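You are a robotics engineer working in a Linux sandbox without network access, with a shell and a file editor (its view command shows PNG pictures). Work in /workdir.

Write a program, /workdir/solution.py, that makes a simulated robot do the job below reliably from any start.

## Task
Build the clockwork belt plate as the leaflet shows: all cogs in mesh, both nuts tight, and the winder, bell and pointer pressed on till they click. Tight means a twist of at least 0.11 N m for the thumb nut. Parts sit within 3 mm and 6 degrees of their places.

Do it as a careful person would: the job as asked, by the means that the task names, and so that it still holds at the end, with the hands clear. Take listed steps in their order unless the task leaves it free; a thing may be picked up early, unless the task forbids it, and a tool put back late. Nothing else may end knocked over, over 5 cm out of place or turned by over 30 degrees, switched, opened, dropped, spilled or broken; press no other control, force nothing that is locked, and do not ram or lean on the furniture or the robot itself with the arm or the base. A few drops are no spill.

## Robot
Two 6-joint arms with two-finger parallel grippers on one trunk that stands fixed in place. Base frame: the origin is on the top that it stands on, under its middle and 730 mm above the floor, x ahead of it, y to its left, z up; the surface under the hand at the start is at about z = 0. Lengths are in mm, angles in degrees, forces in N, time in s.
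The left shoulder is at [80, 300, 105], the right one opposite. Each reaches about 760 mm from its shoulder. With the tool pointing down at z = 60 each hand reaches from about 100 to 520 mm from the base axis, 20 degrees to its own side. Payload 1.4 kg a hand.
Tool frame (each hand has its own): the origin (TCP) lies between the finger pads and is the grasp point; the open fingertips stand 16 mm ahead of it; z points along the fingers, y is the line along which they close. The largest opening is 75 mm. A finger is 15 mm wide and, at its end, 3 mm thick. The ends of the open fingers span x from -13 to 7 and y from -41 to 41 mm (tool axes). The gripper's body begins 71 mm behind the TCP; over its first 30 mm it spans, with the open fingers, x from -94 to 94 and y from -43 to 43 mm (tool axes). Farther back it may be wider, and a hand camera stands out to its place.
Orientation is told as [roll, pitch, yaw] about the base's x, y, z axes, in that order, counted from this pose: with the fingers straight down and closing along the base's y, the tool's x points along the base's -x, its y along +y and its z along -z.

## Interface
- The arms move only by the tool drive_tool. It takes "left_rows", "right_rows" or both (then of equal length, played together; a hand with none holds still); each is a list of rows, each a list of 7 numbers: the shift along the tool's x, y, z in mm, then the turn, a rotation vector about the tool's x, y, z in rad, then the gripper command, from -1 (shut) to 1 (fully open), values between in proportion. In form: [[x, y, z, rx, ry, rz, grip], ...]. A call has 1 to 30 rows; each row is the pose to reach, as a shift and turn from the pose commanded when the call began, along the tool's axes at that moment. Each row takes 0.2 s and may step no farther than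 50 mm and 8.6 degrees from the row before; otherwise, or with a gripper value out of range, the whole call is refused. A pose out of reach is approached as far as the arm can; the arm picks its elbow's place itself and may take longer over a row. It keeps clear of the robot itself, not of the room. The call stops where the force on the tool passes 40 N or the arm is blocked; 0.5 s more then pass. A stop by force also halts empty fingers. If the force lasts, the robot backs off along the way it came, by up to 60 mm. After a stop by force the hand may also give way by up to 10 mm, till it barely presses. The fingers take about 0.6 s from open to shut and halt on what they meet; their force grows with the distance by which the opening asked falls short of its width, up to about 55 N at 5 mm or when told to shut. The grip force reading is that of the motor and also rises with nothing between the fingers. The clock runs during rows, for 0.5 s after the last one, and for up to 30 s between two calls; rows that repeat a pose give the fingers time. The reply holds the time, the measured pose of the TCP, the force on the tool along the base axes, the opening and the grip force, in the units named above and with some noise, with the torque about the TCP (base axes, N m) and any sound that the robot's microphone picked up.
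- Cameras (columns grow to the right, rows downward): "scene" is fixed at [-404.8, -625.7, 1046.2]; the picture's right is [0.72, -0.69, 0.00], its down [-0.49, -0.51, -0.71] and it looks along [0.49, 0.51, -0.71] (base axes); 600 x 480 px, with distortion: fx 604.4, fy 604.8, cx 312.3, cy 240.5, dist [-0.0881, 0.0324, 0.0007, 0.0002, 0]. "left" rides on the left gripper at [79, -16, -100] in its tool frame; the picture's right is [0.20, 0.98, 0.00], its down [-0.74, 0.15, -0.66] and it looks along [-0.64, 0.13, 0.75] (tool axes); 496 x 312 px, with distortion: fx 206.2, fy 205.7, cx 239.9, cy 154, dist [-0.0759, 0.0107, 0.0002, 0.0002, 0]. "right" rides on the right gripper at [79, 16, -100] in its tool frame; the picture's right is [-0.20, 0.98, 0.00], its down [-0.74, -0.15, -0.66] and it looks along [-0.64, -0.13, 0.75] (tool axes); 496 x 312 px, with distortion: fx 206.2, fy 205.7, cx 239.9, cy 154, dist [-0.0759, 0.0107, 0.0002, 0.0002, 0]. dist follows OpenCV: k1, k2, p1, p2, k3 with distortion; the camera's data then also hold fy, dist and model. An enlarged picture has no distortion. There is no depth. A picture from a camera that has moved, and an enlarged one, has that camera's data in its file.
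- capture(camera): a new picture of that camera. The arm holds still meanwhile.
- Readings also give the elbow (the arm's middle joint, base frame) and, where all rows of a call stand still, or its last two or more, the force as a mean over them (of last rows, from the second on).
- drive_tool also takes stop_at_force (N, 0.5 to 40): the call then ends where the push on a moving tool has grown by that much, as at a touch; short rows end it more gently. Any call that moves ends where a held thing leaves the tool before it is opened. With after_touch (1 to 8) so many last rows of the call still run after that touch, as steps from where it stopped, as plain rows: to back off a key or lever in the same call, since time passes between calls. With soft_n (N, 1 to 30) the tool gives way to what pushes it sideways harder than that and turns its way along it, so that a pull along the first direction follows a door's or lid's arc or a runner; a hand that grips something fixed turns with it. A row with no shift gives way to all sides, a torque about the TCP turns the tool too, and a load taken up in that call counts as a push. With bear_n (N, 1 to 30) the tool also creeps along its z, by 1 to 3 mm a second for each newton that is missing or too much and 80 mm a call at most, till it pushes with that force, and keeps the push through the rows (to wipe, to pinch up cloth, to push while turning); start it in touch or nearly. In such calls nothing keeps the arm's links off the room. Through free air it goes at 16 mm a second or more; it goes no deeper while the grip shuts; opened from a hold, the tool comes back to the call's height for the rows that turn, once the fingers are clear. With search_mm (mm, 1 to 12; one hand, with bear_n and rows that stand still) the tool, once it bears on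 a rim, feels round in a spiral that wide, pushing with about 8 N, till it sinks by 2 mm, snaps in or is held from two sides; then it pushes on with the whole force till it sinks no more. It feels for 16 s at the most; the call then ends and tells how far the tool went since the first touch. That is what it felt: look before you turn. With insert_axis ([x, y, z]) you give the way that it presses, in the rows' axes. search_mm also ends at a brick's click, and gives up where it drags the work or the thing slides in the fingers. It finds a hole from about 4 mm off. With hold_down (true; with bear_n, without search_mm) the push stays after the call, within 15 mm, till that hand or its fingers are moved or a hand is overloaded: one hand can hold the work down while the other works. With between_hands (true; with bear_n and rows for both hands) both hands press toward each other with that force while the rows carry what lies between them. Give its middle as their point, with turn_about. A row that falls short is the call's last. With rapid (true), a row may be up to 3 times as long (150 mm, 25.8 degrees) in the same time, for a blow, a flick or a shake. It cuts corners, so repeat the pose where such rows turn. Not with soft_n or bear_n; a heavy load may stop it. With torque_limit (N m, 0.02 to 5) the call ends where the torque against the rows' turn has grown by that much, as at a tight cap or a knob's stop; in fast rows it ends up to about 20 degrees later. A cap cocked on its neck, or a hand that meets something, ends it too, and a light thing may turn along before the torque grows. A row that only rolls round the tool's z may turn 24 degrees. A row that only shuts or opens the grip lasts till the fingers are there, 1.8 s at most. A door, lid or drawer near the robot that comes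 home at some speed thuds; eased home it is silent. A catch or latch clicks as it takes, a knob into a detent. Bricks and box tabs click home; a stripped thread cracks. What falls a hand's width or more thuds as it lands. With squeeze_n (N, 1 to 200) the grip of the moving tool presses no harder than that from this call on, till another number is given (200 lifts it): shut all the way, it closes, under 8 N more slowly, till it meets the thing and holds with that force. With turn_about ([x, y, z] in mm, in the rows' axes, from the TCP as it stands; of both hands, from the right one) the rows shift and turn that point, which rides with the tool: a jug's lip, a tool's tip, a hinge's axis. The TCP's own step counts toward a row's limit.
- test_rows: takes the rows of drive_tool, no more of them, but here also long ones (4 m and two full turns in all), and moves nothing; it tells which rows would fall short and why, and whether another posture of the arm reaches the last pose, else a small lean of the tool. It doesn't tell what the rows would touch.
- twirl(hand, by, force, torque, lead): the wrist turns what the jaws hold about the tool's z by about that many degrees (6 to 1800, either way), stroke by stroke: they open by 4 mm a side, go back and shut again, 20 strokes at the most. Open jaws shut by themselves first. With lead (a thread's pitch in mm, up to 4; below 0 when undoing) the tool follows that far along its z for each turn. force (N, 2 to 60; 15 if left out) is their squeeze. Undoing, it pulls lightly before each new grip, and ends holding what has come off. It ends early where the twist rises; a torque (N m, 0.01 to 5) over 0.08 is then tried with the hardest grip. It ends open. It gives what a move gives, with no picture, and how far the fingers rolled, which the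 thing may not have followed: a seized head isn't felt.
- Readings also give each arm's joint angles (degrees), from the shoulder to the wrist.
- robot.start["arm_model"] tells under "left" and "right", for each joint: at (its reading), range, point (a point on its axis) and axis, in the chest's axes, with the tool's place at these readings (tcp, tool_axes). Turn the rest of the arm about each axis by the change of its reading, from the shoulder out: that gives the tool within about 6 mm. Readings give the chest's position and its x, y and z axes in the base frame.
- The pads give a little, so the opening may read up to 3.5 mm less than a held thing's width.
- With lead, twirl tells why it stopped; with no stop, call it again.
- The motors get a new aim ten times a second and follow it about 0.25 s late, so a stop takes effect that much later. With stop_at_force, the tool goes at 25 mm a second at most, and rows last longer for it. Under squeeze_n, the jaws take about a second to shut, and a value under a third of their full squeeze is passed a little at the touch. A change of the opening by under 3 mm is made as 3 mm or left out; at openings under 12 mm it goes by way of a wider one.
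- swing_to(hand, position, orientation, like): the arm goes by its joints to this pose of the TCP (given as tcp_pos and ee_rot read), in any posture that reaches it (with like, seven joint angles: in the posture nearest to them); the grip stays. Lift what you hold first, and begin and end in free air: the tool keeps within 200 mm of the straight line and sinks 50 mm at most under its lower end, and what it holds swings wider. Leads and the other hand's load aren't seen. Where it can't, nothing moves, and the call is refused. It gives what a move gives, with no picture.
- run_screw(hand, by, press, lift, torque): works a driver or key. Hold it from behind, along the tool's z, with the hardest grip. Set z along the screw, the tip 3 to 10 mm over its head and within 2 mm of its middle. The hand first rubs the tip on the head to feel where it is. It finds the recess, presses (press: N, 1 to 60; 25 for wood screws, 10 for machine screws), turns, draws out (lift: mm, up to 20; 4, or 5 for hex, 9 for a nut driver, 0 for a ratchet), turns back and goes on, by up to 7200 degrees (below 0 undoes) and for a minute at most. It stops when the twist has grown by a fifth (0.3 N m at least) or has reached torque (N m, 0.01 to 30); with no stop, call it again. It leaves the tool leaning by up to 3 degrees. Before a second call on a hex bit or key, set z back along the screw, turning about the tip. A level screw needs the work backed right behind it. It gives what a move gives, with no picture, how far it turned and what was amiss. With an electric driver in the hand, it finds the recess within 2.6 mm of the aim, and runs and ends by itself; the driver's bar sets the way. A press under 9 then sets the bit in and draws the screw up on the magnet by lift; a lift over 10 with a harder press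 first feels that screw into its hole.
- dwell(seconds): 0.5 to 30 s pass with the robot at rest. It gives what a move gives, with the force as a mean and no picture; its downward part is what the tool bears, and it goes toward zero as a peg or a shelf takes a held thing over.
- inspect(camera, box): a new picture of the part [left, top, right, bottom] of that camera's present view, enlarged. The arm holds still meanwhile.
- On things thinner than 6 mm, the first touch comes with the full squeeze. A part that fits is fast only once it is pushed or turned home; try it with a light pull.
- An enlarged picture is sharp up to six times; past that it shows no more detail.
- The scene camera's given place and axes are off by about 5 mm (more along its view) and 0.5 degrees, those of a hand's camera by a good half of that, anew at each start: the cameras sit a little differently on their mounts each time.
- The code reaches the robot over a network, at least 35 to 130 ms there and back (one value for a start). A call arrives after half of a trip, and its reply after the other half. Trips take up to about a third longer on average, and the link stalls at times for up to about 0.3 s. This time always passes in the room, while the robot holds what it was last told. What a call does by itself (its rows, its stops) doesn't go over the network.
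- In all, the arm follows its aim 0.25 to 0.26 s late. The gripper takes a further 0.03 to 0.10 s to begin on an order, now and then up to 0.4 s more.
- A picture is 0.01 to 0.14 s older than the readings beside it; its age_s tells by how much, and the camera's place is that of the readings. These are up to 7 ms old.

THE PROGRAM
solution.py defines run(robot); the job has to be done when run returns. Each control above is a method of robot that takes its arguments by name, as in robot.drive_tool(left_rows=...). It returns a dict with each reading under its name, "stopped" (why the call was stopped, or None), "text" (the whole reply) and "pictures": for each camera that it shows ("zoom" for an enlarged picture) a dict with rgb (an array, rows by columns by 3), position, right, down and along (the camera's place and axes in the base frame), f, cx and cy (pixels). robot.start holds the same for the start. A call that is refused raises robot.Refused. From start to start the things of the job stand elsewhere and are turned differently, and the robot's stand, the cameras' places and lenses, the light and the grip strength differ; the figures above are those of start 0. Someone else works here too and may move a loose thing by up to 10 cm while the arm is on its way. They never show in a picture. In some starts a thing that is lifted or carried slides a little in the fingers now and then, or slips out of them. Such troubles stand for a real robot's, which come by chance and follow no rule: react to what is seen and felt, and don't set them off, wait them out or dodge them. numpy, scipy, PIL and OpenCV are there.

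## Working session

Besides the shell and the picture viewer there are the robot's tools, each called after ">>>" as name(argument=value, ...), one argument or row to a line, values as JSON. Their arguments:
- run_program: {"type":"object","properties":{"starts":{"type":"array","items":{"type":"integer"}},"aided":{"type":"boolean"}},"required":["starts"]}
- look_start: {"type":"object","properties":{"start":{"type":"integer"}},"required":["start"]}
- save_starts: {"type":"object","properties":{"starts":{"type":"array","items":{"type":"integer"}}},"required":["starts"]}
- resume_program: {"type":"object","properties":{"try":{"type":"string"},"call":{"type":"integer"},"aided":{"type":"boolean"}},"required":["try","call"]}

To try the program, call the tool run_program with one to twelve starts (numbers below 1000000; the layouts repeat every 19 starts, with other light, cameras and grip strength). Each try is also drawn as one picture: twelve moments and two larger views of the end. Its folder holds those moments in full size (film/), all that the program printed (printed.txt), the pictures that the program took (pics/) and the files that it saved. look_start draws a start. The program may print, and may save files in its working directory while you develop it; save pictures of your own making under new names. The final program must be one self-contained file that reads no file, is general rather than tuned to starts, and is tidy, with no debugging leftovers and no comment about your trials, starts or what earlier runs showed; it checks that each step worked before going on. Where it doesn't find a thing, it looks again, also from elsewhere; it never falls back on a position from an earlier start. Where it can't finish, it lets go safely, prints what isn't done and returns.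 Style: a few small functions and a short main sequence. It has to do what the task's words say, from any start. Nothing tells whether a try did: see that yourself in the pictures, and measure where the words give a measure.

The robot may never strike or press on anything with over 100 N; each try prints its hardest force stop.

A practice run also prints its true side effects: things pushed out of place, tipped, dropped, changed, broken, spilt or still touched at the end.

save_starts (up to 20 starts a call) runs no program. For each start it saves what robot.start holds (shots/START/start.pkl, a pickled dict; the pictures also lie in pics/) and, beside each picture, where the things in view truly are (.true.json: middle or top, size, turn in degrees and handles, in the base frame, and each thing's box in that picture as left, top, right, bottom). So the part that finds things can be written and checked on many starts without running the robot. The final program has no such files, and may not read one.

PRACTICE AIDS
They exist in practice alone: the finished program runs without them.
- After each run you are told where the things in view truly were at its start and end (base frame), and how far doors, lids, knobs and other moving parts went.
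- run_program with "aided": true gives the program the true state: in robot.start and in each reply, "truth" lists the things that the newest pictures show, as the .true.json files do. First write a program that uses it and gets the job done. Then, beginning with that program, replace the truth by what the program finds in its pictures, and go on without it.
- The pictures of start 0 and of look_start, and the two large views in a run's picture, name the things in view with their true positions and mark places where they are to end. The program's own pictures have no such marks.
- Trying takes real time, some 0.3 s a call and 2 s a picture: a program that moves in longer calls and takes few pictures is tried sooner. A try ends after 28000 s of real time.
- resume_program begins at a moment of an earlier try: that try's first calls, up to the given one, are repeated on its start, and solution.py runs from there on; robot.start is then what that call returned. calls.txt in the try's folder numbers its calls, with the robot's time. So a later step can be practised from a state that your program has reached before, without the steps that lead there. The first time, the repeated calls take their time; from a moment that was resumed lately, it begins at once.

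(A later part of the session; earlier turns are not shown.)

```bash
cd /workdir; cat > tools_m.py <<'E'
import sys, cv2, glob, numpy as np
# montage: out cols files...
out=sys.argv[1]; n=int(sys.argv[2]); fs=sys.argv[3:]
a=[cv2.imread(f) for f in fs]
h=max(i.shape[0] for i in a); w=max(i.shape[1] for i in a)
b=[]
for f,i in zip(fs,a):
    c=np.zeros((h,w,3),np.uint8); c[:i.shape[0],:i.shape[1]]=i
    cv2.putText(c,f.split('/')[-1][:-4],(3,14),0,0.5,(0,255,255),1); b.append(c)
while len(b)%n: b.append(b[0]*0)
cv2.imwrite(out,np.vstack([np.hstack(b[i:i+n]) for i in range(0,len(b),n)]))
E
P=runs/004_start3/pics; python3 tools_m.py view/a.png 3 $P/00[2-7]_zoom.png; python3 tools_m.py view/b.png 3 $P/009_zoom.png $P/01[0-4]_zoom.png;  python3 tools_m.py view/c.png 3 $P/01[5-9]_zoom.png $P/02[0-3]_zoom.png
```

```text
(no output)
```

View /workdir/view/a.png

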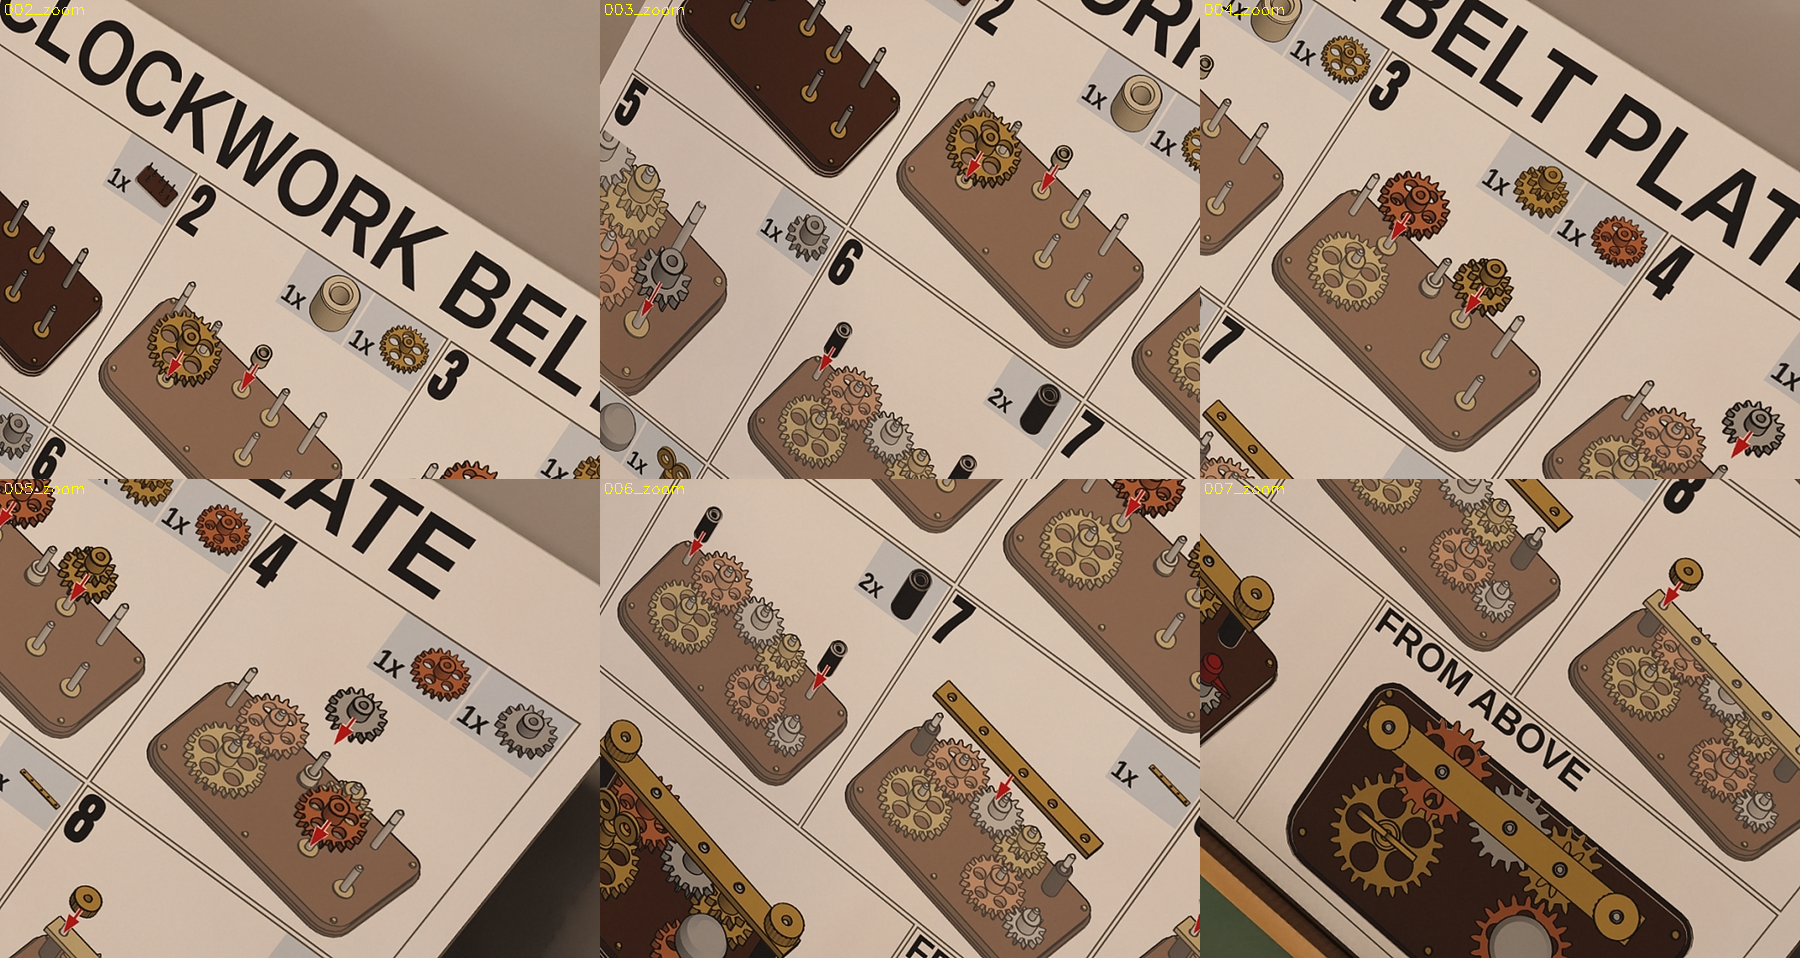

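View /workdir/view/b.png

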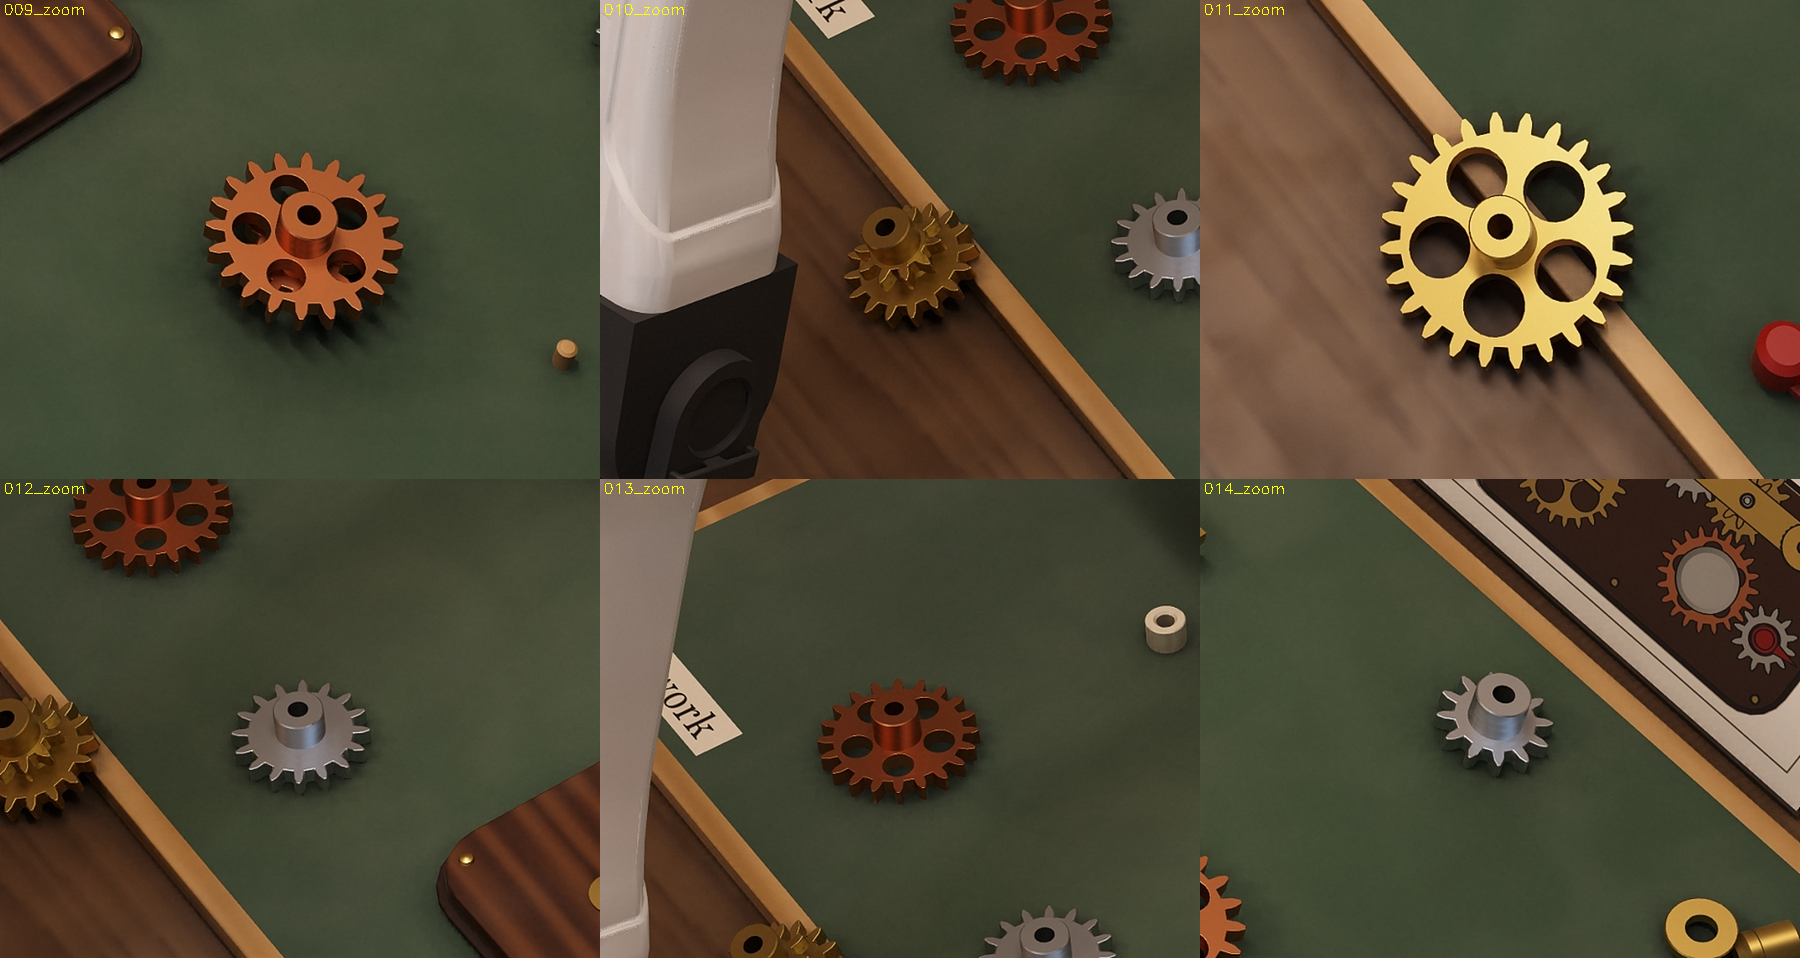

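View /workdir/view/c.png

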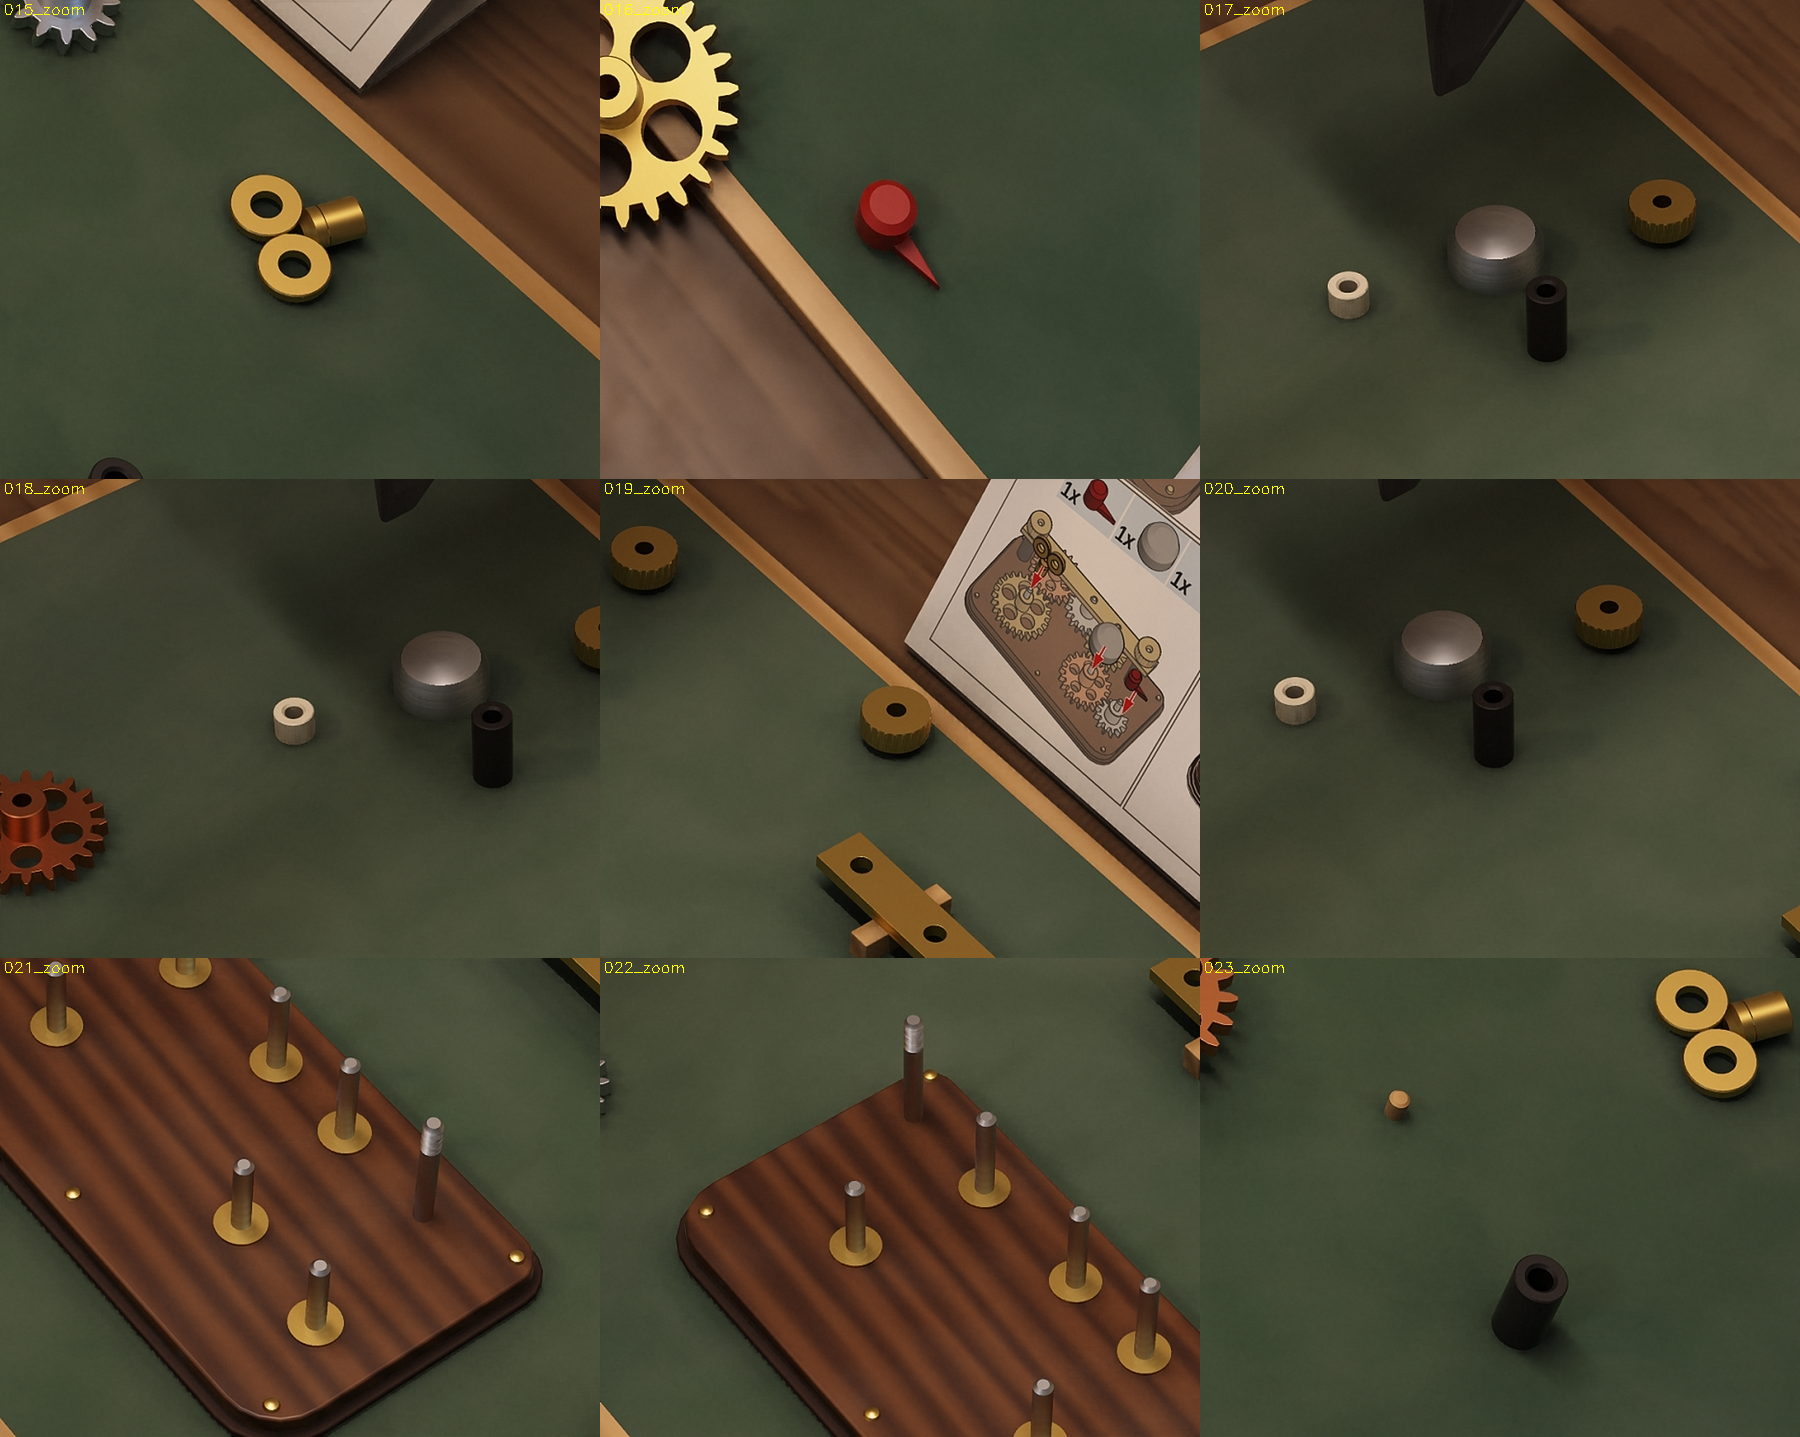

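```bash
mkdir -p /workdir/dev; cd /workdir; cat > dev/kin.py <<'E'
import pickle, time
import numpy as np, cv2
from scipy.spatial.transform import Rotation as Rot

DOWN = np.diag([-1.0, 1.0, -1.0])
SIDE = {"left": 1, "right": -1}
def rot(axis, deg):
    return Rot.from_rotvec(np.radians(deg) * np.asarray(axis, float)).as_matrix()
X, Y, Z = np.eye(3)
def pose(R, p):
    T = np.eye(4); T[:3, :3], T[:3, 3] = R, p
    return T
inv = np.linalg.inv
L = dict(sh=20.0, up=264.0, fore=252.24, bend=13.76, wrist=74.0, tx=44.0, tz=166.3)
def fk(hand, q, L=L):
    s = SIDE[hand]
    R = rot(Z, -s * q[0])
    a, b = np.radians(q[1]), np.radians(q[1] + q[2] - L['bend'])
    p = np.array([60, 300 * s, 105]) + R @ [L['sh'] + L['up'] * np.sin(a) + L['fore'] * np.sin(b), 0, L['up'] * np.cos(a) + L['fore'] * np.cos(b)]
    R = R @ rot(Y, q[1] + q[2] + q[3] - 180)
    p = p - L['wrist'] * R[:, 2]
    R = R @ rot(X, s * (q[4] - 90)) @ rot(Z, s * q[5]) @ DOWN
    return pose(R, p + R @ [L['tx'], 0, L['tz']])
LO = np.array([-148, -88, 2, -88, 2, -118.]); HI = np.array([173, 118, 175, 88, 178, 118.])
def ik(hand, T):
    s = SIDE[hand]
    w = T[:3, 3] - T[:3, :3] @ [L['tx'], 0, L['tz']] - [60, 300 * s, 105]
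    yaw = np.degrees(np.arctan2(w[1], w[0]))
    pitch, side, roll = Rot.from_matrix(rot(Z, -yaw) @ T[:3, :3] @ DOWN).as_euler("YXZ", degrees=True)
    r = np.hypot(w[0], w[1]) - L['sh'] + L['wrist'] * np.sin(np.radians(pitch))
    h = w[2] + L['wrist'] * np.cos(np.radians(pitch))
    c = (r * r + h * h - L['up'] ** 2 - L['fore'] ** 2) / (2 * L['up'] * L['fore'])
    if abs(c) > 1: return None
    e = np.arccos(c)
    q2 = np.degrees(np.arctan2(r, h) - np.arctan2(L['fore'] * np.sin(e), L['up'] + L['fore'] * c))
    q3 = np.degrees(e) + L['bend']
    return np.array([-s * yaw, q2, q3, pitch + 180 - q2 - q3, 90 + s * side, s * roll])
def margin(hand, T):
    q = ik(hand, T)
    return -99 if q is None else min((q - LO).min(), (HI - q).min())
def read(r, hand):
    return pose(Rot.from_euler("xyz", r[hand + "_ee_rot"], degrees=True).as_matrix() @ DOWN, r[hand + "_tcp_pos"])
def joints(r, hand):
    return np.delete(r[hand + "_joint angles"], 2)
def tool(p, yaw=0, out=0, side=0):
    return pose(rot(Z, yaw) @ rot(Y, -out) @ rot(X, side) @ DOWN, p)
def row(D, g):
    return [*map(float, D[:3, 3]), *map(float, Rot.from_matrix(D[:3, :3]).as_rotvec()), float(g)]
E
cat > dev/e1.py <<'E'
LOG=[]
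class Arm:
    def __init__(s, robot, hand):
        s.robot, s.hand, s.g = robot, hand, 1
        s.cmd = read(robot.start, hand)
    def go(s, T, step=35, hold=0, tag='', **kw):
        D = inv(s.cmd) @ T
        rv = Rot.from_matrix(D[:3,:3]).as_rotvec()
        n = int(max(1, np.ceil(np.linalg.norm(D[:3,3])/step), np.ceil(np.degrees(np.linalg.norm(rv))/8)))
        rows = [[*map(float,D[:3,3]*k/n), *map(float,rv*k/n), s.g] for k in range(1,n+1)]
        rows += [rows[-1]]*hold
        t=time.time()
        r = s.robot.drive_tool(**{s.hand+'_rows': rows}, **kw)
        s.cmd = T
        LOG.append(dict(tag=tag,hand=s.hand,cmd=T,r={k:v for k,v in r.items() if k!='pictures'},dt=time.time()-t))
        if r['stopped'] or 'reach' in r['text']: print(tag, r['text'])
        return r
def project(p,P):
    d=np.array(P)-p['position']; z=d@p['along']; x=d@p['right']/z; y=d@p['down']/z
    k=p.get('dist',np.zeros(5)); r2=x*x+y*y; s=1+k[0]*r2+k[1]*r2*r2
    return np.stack([p['cx']+p['f']*x*s,p['cy']+p.get('fy',p['f'])*y*s],-1)
def run(robot):
    a=Arm(robot,'left')
    a.go(tool([330,200,120],-20,5),tag='big')
    T=tool([317,80,95],-40,5)
    a.go(T,tag='big')
    for i in range(3): a.go(T,tag='still')
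    for ax in range(3):
        for d in [1]*6+[-1]*12+[1]*6:
            T=T.copy(); T[ax,3]+=d
            a.go(T,tag=f'ax{ax}')
    rng=np.random.default_rng(0)
    for i in range(24):
        while True:
            T=tool([rng.uniform(290,380),rng.uniform(-20,130),rng.uniform(90,130)],rng.uniform(-90,20),rng.uniform(0,20),rng.uniform(-5,5))
            if margin('left',T)>3: break
        a.go(T,tag='rnd')
        p=robot.capture(camera='left')['pictures']['left']
        P=np.array([[317+dx,50+dy,z] for dx in(-45,45) for dy in(-95,95) for z in (20,60)])
        u=project(p,P)
        box=[max(0,u[:,0].min()),max(0,u[:,1].min()),min(496,u[:,0].max()),min(312,u[:,1].max())]
        r=robot.inspect(camera='left',box=[int(b) for b in box])
        LOG[-1]['pic']=p; LOG[-1]['zoom']=r['pictures']['zoom']
    print(r['text'])
    pickle.dump(LOG,open('log.pkl','wb'))
E
cat dev/kin.py dev/e1.py > solution.py; python3 -c "
from dev.kin import *
d=pickle.load(open('shots/0/start.pkl','rb'))
for h in SIDE:
    print(fk(h,joints(d,h)).round(3)[:3],read(d,h).round(3)[:3],ik(h,read(d,h)),joints(d,h))
"
```

```text
[[-1.00000e+00 -5.00000e-03 -0.00000e+00  3.98777e+02]
 [-5.00000e-03  1.00000e+00 -9.00000e-03  2.94310e+02]
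 [ 0.00000e+00 -9.00000e-03 -1.00000e+00  1.13433e+02]] [[-1.000e+00 -3.000e-03  0.000e+00  3.989e+02]
 [-3.000e-03  1.000e+00 -9.000e-03  2.941e+02]
 [-0.000e+00 -9.000e-03 -1.000e+00  1.135e+02]] [ 0.64269988 24.8242152  76.84846225 78.31996868 89.50005408  0.84273197] [ 0.6 24.8 76.9 78.3 89.5  0.9]
[[-1.00000e+00  4.00000e-03 -1.60000e-02  3.99716e+02]
 [ 3.00000e-03  1.00000e+00  1.00000e-02 -2.94086e+02]
 [ 1.60000e-02  1.00000e-02 -1.00000e+00  1.27628e+02]] [[-1.000e+00  5.000e-03 -1.700e-02  3.991e+02]
 [ 5.000e-03  1.000e+00  1.100e-02 -2.942e+02]
 [ 1.700e-02  1.000e-02 -1.000e+00  1.275e+02]] [ 0.56598734 26.1337857  71.94369576 82.91333711 89.38495553  0.86590533] [ 0.6 26.2 71.8 82.9 89.4  0.8]
```

>>> run_program(
  starts=[8],
  aided=true,
)

```text
start 8: the program ran to its end; ended at 104 s after 149 calls; force stops 0; side effects: none; picture: runs/005_start8/film.png
truly, at the start (base frame, mm): belt plate middle [317.0, 50.0, 36.0], turned -90.0 degrees; large gold cog middle [352.0, -169.0, 18.0], turned -63.0 degrees; copper double cog middle [241.0, -105.0, 22.0], turned 16.0 degrees; middle silver cog middle [265.0, 220.0, 17.0], turned 22.0 degrees; gold double cog middle [194.0, 260.0, 19.0], turned 86.0 degrees; single copper cog middle [404.0, 361.0, 18.0], turned 111.0 degrees; small silver cog middle [425.0, -253.0, 18.0], turned -61.0 degrees; cream collar middle [411.0, -66.0, 14.0], turned -177.0 degrees; bridge bar middle [455.0, 50.0, 22.0], turned -90.0 degrees; black pillar middle [261.0, 379.0, 23.0], turned 94.0 degrees; black pillar middle [106.0, -113.0, 14.0], turned -141.0 degrees; thumb nut middle [321.0, 281.0, 16.0], turned 164.0 degrees; thumb nut middle [494.0, -142.0, 16.0], turned -18.0 degrees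; butterfly winder middle [262.0, -210.0, 14.0], turned 117.0 degrees; silver bell middle [477.0, 342.0, 18.0], turned 47.0 degrees; red pointer middle [301.0, -274.0, 16.0], turned 52.0 degrees
truly, at the end (base frame, mm): belt plate middle [317.0, 50.0, 36.0], turned -90.0 degrees; large gold cog middle [352.0, -169.0, 18.0], turned -63.0 degrees; copper double cog middle [241.0, -105.0, 22.0], turned 16.0 degrees; middle silver cog middle [265.0, 220.0, 17.0], turned 22.0 degrees; gold double cog middle [194.0, 260.0, 19.0], turned 86.0 degrees; single copper cog middle [404.0, 361.0, 18.0], turned 111.0 degrees; small silver cog middle [425.0, -253.0, 18.0], turned -61.0 degrees; cream collar middle [411.0, -66.0, 14.0], turned -177.0 degrees; bridge bar middle [455.0, 50.0, 22.0], turned -90.0 degrees; black pillar middle [106.0, -113.0, 14.0], turned -141.0 degrees; thumb nut middle [321.0, 281.0, 16.0], turned 164.0 degrees; thumb nut middle [494.0, -142.0, 16.0], turned -18.0 degrees; butterfly winder middle [262.0, -210.0, 14.0], turned 117.0 degrees; silver bell middle [477.0, 342.0, 18.0], turned 47.0 degrees; red pointer middle [301.0, -274.0, 16.0], turned 52.0 degrees; green project board middle [370.0, 50.0, 10.0], turned -90.0 degrees
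0.99 times; it has an f, cx and cy of its own
```

```bash
cd /workdir; d=$(ls -d runs/* | tail -1); ls $d; tail -3 $d/calls.txt
```

```text
calls.txt
film
film.png
log.pkl
pics
printed.txt
solution.py
147 103.4 s drive_tool
148 103.4 s capture
149 103.5 s inspect
```

```bash
cd /workdir; python3 -c "
from dev.kin import *
np.set_printoptions(precision=2,suppress=True,linewidth=200)
Lg=pickle.load(open('runs/005_start8/log.pkl','rb'))
for e in Lg:
    T=read(e['r'],'left'); C=e['cmd']
    if e['tag'] in('ax1',): continue
    print(e['tag'],'%.1f'%e['dt'],C[:3,3].round(0),T[:3,3]-C[:3,3],'dq',ik('left',T)-ik('left',C),'F',e['r']['left_force'])
"; P=runs/005_start8/pics; python3 tools_m.py view/a.png 3 $(ls $P/*_zoom.png | head -6) $(ls $P/1*_left.png | head -3)
```

```text
big 2.6 [330. 200. 120.] [ 1.  -0.6 -0.7] dq [-0.37  1.55 -1.51  1.35 -0.71  0.03] F [1.7, -0.2, 1.0]
big 2.3 [317.  80.  95.] [-3.7  6.1  0.9] dq [-0.56 -0.87  1.03  0.53 -0.43 -0.26] F [-2.2, 1.0, -0.8]
still 1.3 [317.  80.  95.] [-3.9  4.4  0.8] dq [-0.31 -0.84  1.    0.34 -0.43 -0.31] F [-1.2, 1.7, -1.3]
still 1.1 [317.  80.  95.] [-3.8  4.3  0.9] dq [-0.31 -0.81  0.94  0.37 -0.43 -0.31] F [-1.5, 2.3, -1.1]
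still 0.9 [317.  80.  95.] [-3.8  4.2  0.9] dq [-0.3  -0.8   0.92  0.38 -0.43 -0.3 ] F [-3.8, 2.9, -1.1]
ax0 2.0 [318.  80.  95.] [-4.8  4.   0.3] dq [-0.17 -0.84  1.12  0.31 -0.42 -0.17] F [-2.1, 2.2, -1.6]
ax0 1.1 [319.  80.  95.] [-4.4  3.5  0.8] dq [-0.16 -0.8   0.95  0.35 -0.41 -0.06] F [-2.2, 2.1, -1.3]
ax0 0.9 [320.  80.  95.] [-5.   3.   1.1] dq [-0.04 -0.93  1.05  0.28 -0.4   0.06] F [-1.4, 2.1, -1.0]
ax0 0.9 [321.  80.  95.] [-5.6  3.4  0.4] dq [-0.03 -0.99  1.3   0.19 -0.4   0.07] F [-2.3, 1.8, -1.3]
ax0 1.0 [322.  80.  95.] [-5.2  2.3  0.8] dq [ 0.06 -0.96  1.15  0.11 -0.39  0.16] F [-2.5, 1.8, -1.1]
ax0 0.8 [323.  80.  95.] [-4.8  1.5  1.2] dq [ 0.1  -0.97  1.06  0.01 -0.37  0.3 ] F [-1.7, 2.2, -0.6]
ax0 1.3 [322.  80.  95.] [-3.8  1.4  1.2] dq [ 0.02 -0.78  0.8   0.08 -0.39  0.12] F [-1.7, 1.7, -1.5]
ax0 1.8 [321.  80.  95.] [-3.1  1.   1.3] dq [ 0.   -0.6   0.54  0.17 -0.39  0.1 ] F [-1.9, 1.7, -0.2]
ax0 1.2 [320.  80.  95.] [-2.3  0.8  1.3] dq [-0.04 -0.44  0.31  0.23 -0.4  -0.04] F [-0.4, 1.6, -0.7]
ax0 0.8 [319.  80.  95.] [-1.5  0.6  1.3] dq [-0.1  -0.27  0.08  0.29 -0.41 -0.1 ] F [-0.2, 0.6, 0.1]
ax0 1.1 [318.  80.  95.] [-0.6  0.5  1.4] dq [-0.18 -0.1  -0.17  0.37 -0.42 -0.18] F [-0.7, 0.5, -0.4]
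ax0 0.8 [317.  80.  95.] [0.2 0.3 1.4] dq [-0.24  0.07 -0.4   0.43 -0.42 -0.24] F [0.7, -1.3, 0.4]
ax0 0.9 [316.  80.  95.] [0.9 0.3 1.5] dq [-0.3   0.19 -0.58  0.49 -0.44 -0.4 ] F [1.1, -0.1, 1.5]
ax0 1.0 [315.  80.  95.] [1.8 0.3 1.5] dq [-0.39  0.34 -0.79  0.55 -0.44 -0.49] F [1.4, -0.8, 1.6]
ax0 1.4 [314.  80.  95.] [1.9 0.3 0.9] dq [-0.4   0.46 -0.81  0.54 -0.45 -0.59] F [1.8, 0.0, 0.2]
ax0 1.1 [313.  80.  95.] [ 1.2  0.8 -0.6] dq [-0.33  0.67 -0.71  0.64 -0.36 -0.63] F [1.6, -1.4, -0.2]
ax0 1.0 [312.  80.  95.] [ 1.7  0.4 -0.8] dq [-0.33  0.82 -0.86  0.64 -0.37 -0.73] F [1.8, -1.5, 0.7]
ax0 0.7 [311.  80.  95.] [ 1.8 -0.1 -1. ] dq [-0.28  1.   -1.06  0.75 -0.36 -0.68] F [1.8, -2.0, 0.6]
ax0 1.1 [312.  80.  95.] [ 0.8 -0.1 -1.1] dq [-0.18  0.84 -0.81  0.67 -0.36 -0.58] F [2.5, -1.7, 0.1]
ax0 1.1 [313.  80.  95.] [-0.2 -0.1 -1.1] dq [-0.07  0.67 -0.58  0.61 -0.35 -0.47] F [1.6, -0.6, 0.5]
ax0 1.2 [314.  80.  95.] [-1.1  0.  -1.1] dq [ 0.01  0.5  -0.36  0.55 -0.34 -0.39] F [0.8, -0.3, -0.2]
ax0 1.8 [315.  80.  95.] [-1.8  0.4 -1.2] dq [ 0.02  0.32 -0.09  0.47 -0.33 -0.28] F [1.0, -0.5, 0.6]
ax0 1.1 [316.  80.  95.] [-2.7  0.4 -1.2] dq [ 0.11  0.17  0.11  0.42 -0.32 -0.19] F [-0.2, 0.1, -1.3]
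ax0 1.1 [317.  80.  95.] [-3.5  1.  -1.1] dq [ 0.11 -0.06  0.4   0.36 -0.31 -0.08] F [-1.3, -0.5, -0.4]
ax2 0.7 [317.  80.  96.] [-2.2 -0.5 -0.6] dq [ 0.15 -0.01  0.18  0.13 -0.3   0.05] F [-0.5, 0.3, -0.7]
ax2 1.6 [317.  80.  97.] [-2.2 -0.5 -1.5] dq [ 0.15  0.    0.37 -0.07 -0.3   0.05] F [-0.6, 0.3, -0.7]
ax2 0.9 [317.  80.  98.] [-2.1 -0.5 -2.5] dq [ 0.14  0.03  0.56 -0.29 -0.3   0.04] F [0.4, 0.7, -0.7]
ax2 0.7 [317.  80.  99.] [-2.1 -0.4 -3.4] dq [ 0.13  0.02  0.77 -0.5  -0.3   0.03] F [-1.8, 0.7, -0.1]
ax2 0.6 [317.  80. 100.] [-2.1 -0.4 -4.3] dq [ 0.13  0.03  0.96 -0.7  -0.3   0.03] F [-1.0, 1.3, 0.3]
ax2 1.0 [317.  80. 101.] [-2.8 -0.3 -5.1] dq [ 0.2   0.1   1.07 -0.68 -0.3  -0.  ] F [-1.6, 1.2, -0.8]
ax2 0.9 [317.  80. 100.] [-2.7 -0.2 -4. ] dq [ 0.17  0.09  0.84 -0.43 -0.3   0.07] F [-0.1, 0.3, -1.2]
ax2 0.9 [317.  80.  99.] [-2.8 -0.5 -3. ] dq [ 0.22  0.01  0.71 -0.32 -0.3   0.02] F [-1.9, 1.1, -1.0]
ax2 1.4 [317.  80.  98.] [-2.8 -0.5 -2. ] dq [ 0.22  0.    0.49 -0.1  -0.3   0.02] F [-1.2, 0.0, 0.3]
ax2 0.8 [317.  80.  97.] [-2.5 -0.3 -1. ] dq [ 0.16  0.01  0.25  0.14 -0.3   0.06] F [0.2, -0.7, -0.5]
ax2 0.8 [317.  80.  96.] [-2.4 -0.2  0. ] dq [ 0.14  0.    0.04  0.36 -0.3   0.04] F [0.1, 1.2, 0.1]
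ax2 0.7 [317.  80.  95.] [-2.6 -0.4  1. ] dq [ 0.19 -0.02 -0.17  0.58 -0.3  -0.01] F [1.0, -1.2, 0.6]
ax2 0.7 [317.  80.  94.] [-2.2 -0.3  2. ] dq [ 0.13 -0.07 -0.33  0.7  -0.3   0.03] F [0.5, -1.0, 0.3]
ax2 1.1 [317.  80.  93.] [-1.4 -1.1  2.7] dq [ 0.15 -0.02 -0.57  0.69 -0.3  -0.05] F [0.3, -0.1, 1.1]
ax2 1.1 [317.  80.  92.] [-0.9 -1.8  3.6] dq [ 0.18 -0.04 -0.77  0.71 -0.3  -0.02] F [-0.3, -1.1, 0.5]
ax2 1.6 [317.  80.  91.] [-0.8 -2.4  3.9] dq [ 0.25 -0.04 -0.85  0.69 -0.29  0.05] F [0.7, -1.0, 0.6]
ax2 0.8 [317.  80.  90.] [-0.7 -2.5  4.8] dq [ 0.25 -0.02 -1.08  0.9  -0.29  0.05] F [0.7, -0.1, 0.5]
ax2 0.8 [317.  80.  89.] [-0.2 -2.2  5.4] dq [ 0.15 -0.09 -1.13  0.92 -0.29  0.05] F [1.0, -0.8, 0.5]
ax2 0.7 [317.  80.  90.] [-0.6 -1.7  3.6] dq [ 0.14 -0.11 -0.69  0.6  -0.29  0.03] F [1.0, -1.5, 0.4]
ax2 0.6 [317.  80.  91.] [-0.6 -1.6  2.5] dq [ 0.12 -0.01 -0.57  0.47 -0.3   0.02] F [0.6, 0.2, 0.5]
ax2 1.0 [317.  80.  92.] [-0.7 -1.6  1.5] dq [ 0.13 -0.01 -0.34  0.24 -0.3   0.03] F [-0.3, 0.1, 0.6]
ax2 1.0 [317.  80.  93.] [-0.7 -1.5  0.5] dq [ 0.12 -0.01 -0.11  0.02 -0.3   0.02] F [1.1, 0.0, 0.2]
ax2 1.3 [317.  80.  94.] [-0.6 -1.5 -0.4] dq [ 0.11  0.02  0.05 -0.18 -0.3   0.01] F [-0.7, -0.8, 0.7]
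ax2 0.9 [317.  80.  95.] [-0.6 -1.5 -1.4] dq [ 0.11  0.04  0.26 -0.4  -0.3   0.01] F [-0.7, 0.4, -0.5]
rnd 2.4 [347.  20.  92.] [-5.23  8.83  1.96] dq [-0.11 -0.94  0.74  1.27  1.16  2.73] F [-1.2, 1.8, -0.6]
rnd 2.6 [345.  89. 112.] [ 5.   -6.42 -3.24] dq [ 0.1   1.45 -0.94 -1.24 -1.13 -3.12] F [2.0, -2.0, 0.2]
rnd 1.9 [367. -15. 119.] [3.13 1.26 4.11] dq [-0.33 -1.14  1.03 -1.46  0.89  2.81] F [-3.1, 2.5, -1.9]
rnd 0.8 [317.  43.  91.] [-0.77  1.   -0.93] dq [-0.43  1.83 -2.3   2.58 -0.63  1.14] F [1.3, -0.6, -0.1]
rnd 1.8 [345.  38. 130.] [-3.28 -2.05  2.01] dq [ 0.31 -1.49  1.74 -1.91 -0.96 -3.15] F [-3.0, 2.7, -1.3]
rnd 1.0 [352.  38.  95.] [-2.16  0.16  8.1 ] dq [ 0.41 -0.91 -0.54  1.14  0.97  1.97] F [-0.2, -0.8, 1.1]
rnd 1.3 [334. 113. 127.] [ 5.67 -5.42 -2.06] dq [ 0.38  1.02 -0.77 -1.15  1.23  3.6 ] F [2.2, -0.5, 0.6]
rnd 1.5 [343.  31. 106.] [1.51 2.51 2.34] dq [-0.46 -1.24  1.35 -1.53 -0.67 -3.27] F [-1.9, 1.9, -0.7]
rnd 1.8 [298. 105. 121.] [-0.46 -0.4  -1.38] dq [ 0.33  1.23 -1.1   0.97  1.15  3.17] F [1.5, -1.3, 1.2]
rnd 1.6 [320.   3. 108.] [0.25 1.66 1.79] dq [-0.28 -1.45  1.79 -1.83 -0.83 -3.21] F [-2.9, 1.8, -1.4]
rnd 1.0 [326.  10.  94.] [-3.01 -0.38  2.77] dq [-0.24 -1.21  1.22 -0.54 -0.84  2.29] F [-1.2, 2.1, -0.5]
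rnd 1.5 [308. 121. 105.] [-1.46  0.18 -0.5 ] dq [ 0.32  1.35 -1.39  1.42  1.06  3.53] F [0.6, -1.0, 1.6]
rnd 1.3 [330. 123. 110.] [-3.43 -1.39  0.2 ] dq [ 0.33 -1.02  1.13 -0.65 -1.12 -2.56] F [-2.0, 0.9, -1.6]
rnd 1.4 [375.  49. 120.] [ 1.2  -1.31  1.09] dq [-0.12 -1.54  2.11 -2.37 -0.65 -1.04] F [-2.3, 2.4, -1.1]
rnd 2.3 [327.  90. 118.] [ 5.88 -3.57 -5.65] dq [ 0.37  1.81 -1.29 -0.66  0.43 -2.45] F [2.5, -1.2, 0.3]
rnd 1.4 [373. 125.  91.] [-10.87  -1.09  -5.39] dq [ 0.1   1.45 -0.95  3.21 -1.72  1.76] F [2.6, -0.8, -0.5]
rnd 1.2 [303. 126. 126.] [13.11 -1.49 -0.9 ] dq [-0.27  0.89 -0.8  -1.77  1.74  1.13] F [1.9, -0.7, 2.7]
rnd 1.0 [362. 119. 101.] [-7.57  1.47 -0.35] dq [-0.26 -0.68  0.97  0.72 -0.73  3.04] F [-1.3, 1.6, -1.1]
rnd 2.1 [294.  90. 115.] [ 8.45 -2.8  -2.97] dq [-0.16  1.69 -1.35 -0.82  1.3   2.61] F [2.6, -1.7, 1.4]
rnd 1.6 [358.  57. 127.] [0.78 1.19 1.04] dq [ 0.13 -1.34  1.67 -1.56  0.71 -0.33] F [-1.9, 1.3, -0.6]
rnd 1.7 [321.  45. 129.] [0.31 2.06 1.16] dq [-0.47 -1.27  1.53 -1.31 -1.22 -3.02] F [-2.3, 2.7, -2.0]
rnd 1.3 [370.  14.  95.] [-7.33  9.52  0.02] dq [-0.33 -1.36  2.1   0.7   0.59  2.93] F [-3.0, 1.1, -0.9]
rnd 0.7 [363.  64. 102.] [-3.77  1.03 -3.54] dq [ 0.1   1.33 -1.19  2.1  -0.81 -1.92] F [1.9, -0.8, 1.3]
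rnd 0.9 [376.  35. 112.] [0.48 1.09 1.9 ] dq [-0.23 -1.15  1.36 -1.38 -0.86 -2.7 ] F [-2.1, 1.6, -0.7]
```

View /workdir/view/a.png

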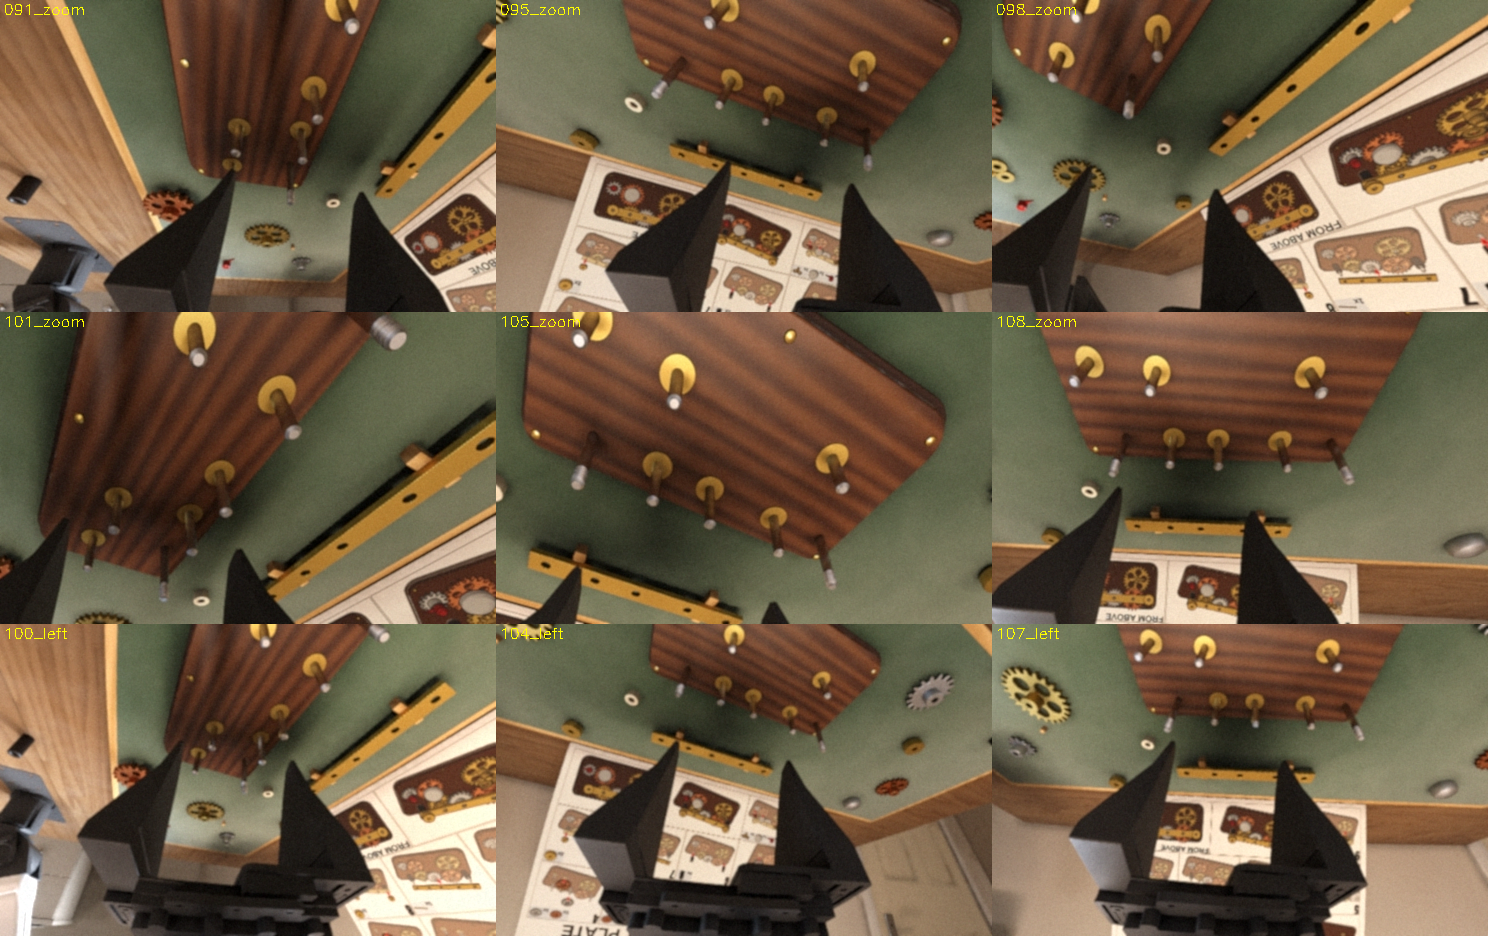

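```bash
cd /workdir
cat > dev/e2.py <<'E'
def run(robot):
    out=dict(truth=robot.start['truth'],pics=[])
    a={h:Arm(robot,h) for h in SIDE}
    for h in SIDE:
        a[h].go(tool([330,SIDE[h]*400,140],SIDE[h]*20,5))
        a[h].go(tool([100,SIDE[h]*600,140],SIDE[h]*80,5))
    sc=robot.capture(camera='scene')['pictures']['scene']
    out['scene']=sc
    r=robot.capture(camera='scene'); out['truth']=r['truth']
    for t in r['truth']:
        if 'board' in t['name']: continue
        offs=[0]
        if 'plate' in t['name'] or 'bar' in t['name']: offs=[-55,0,55]
        for o in offs:
            u=project(sc,np.array(t['centre'])+[0,o,0])
            w=45 if o or len(offs)==1 else 75
            box=[max(0,u[0]-w),max(0,u[1]-w*.8),min(600,u[0]+w),min(480,u[1]+w*.8)]
            try: out['pics'].append((t,o,robot.inspect(camera='scene',box=[int(b) for b in box])['pictures']['zoom']))
            except robot.Refused as e: print(e)
    pickle.dump(out,open('log.pkl','wb'))
E
(cat dev/kin.py; sed '/^def run/,$d' dev/e1.py; cat dev/e2.py) > solution.py
```

```text
(no output)
```

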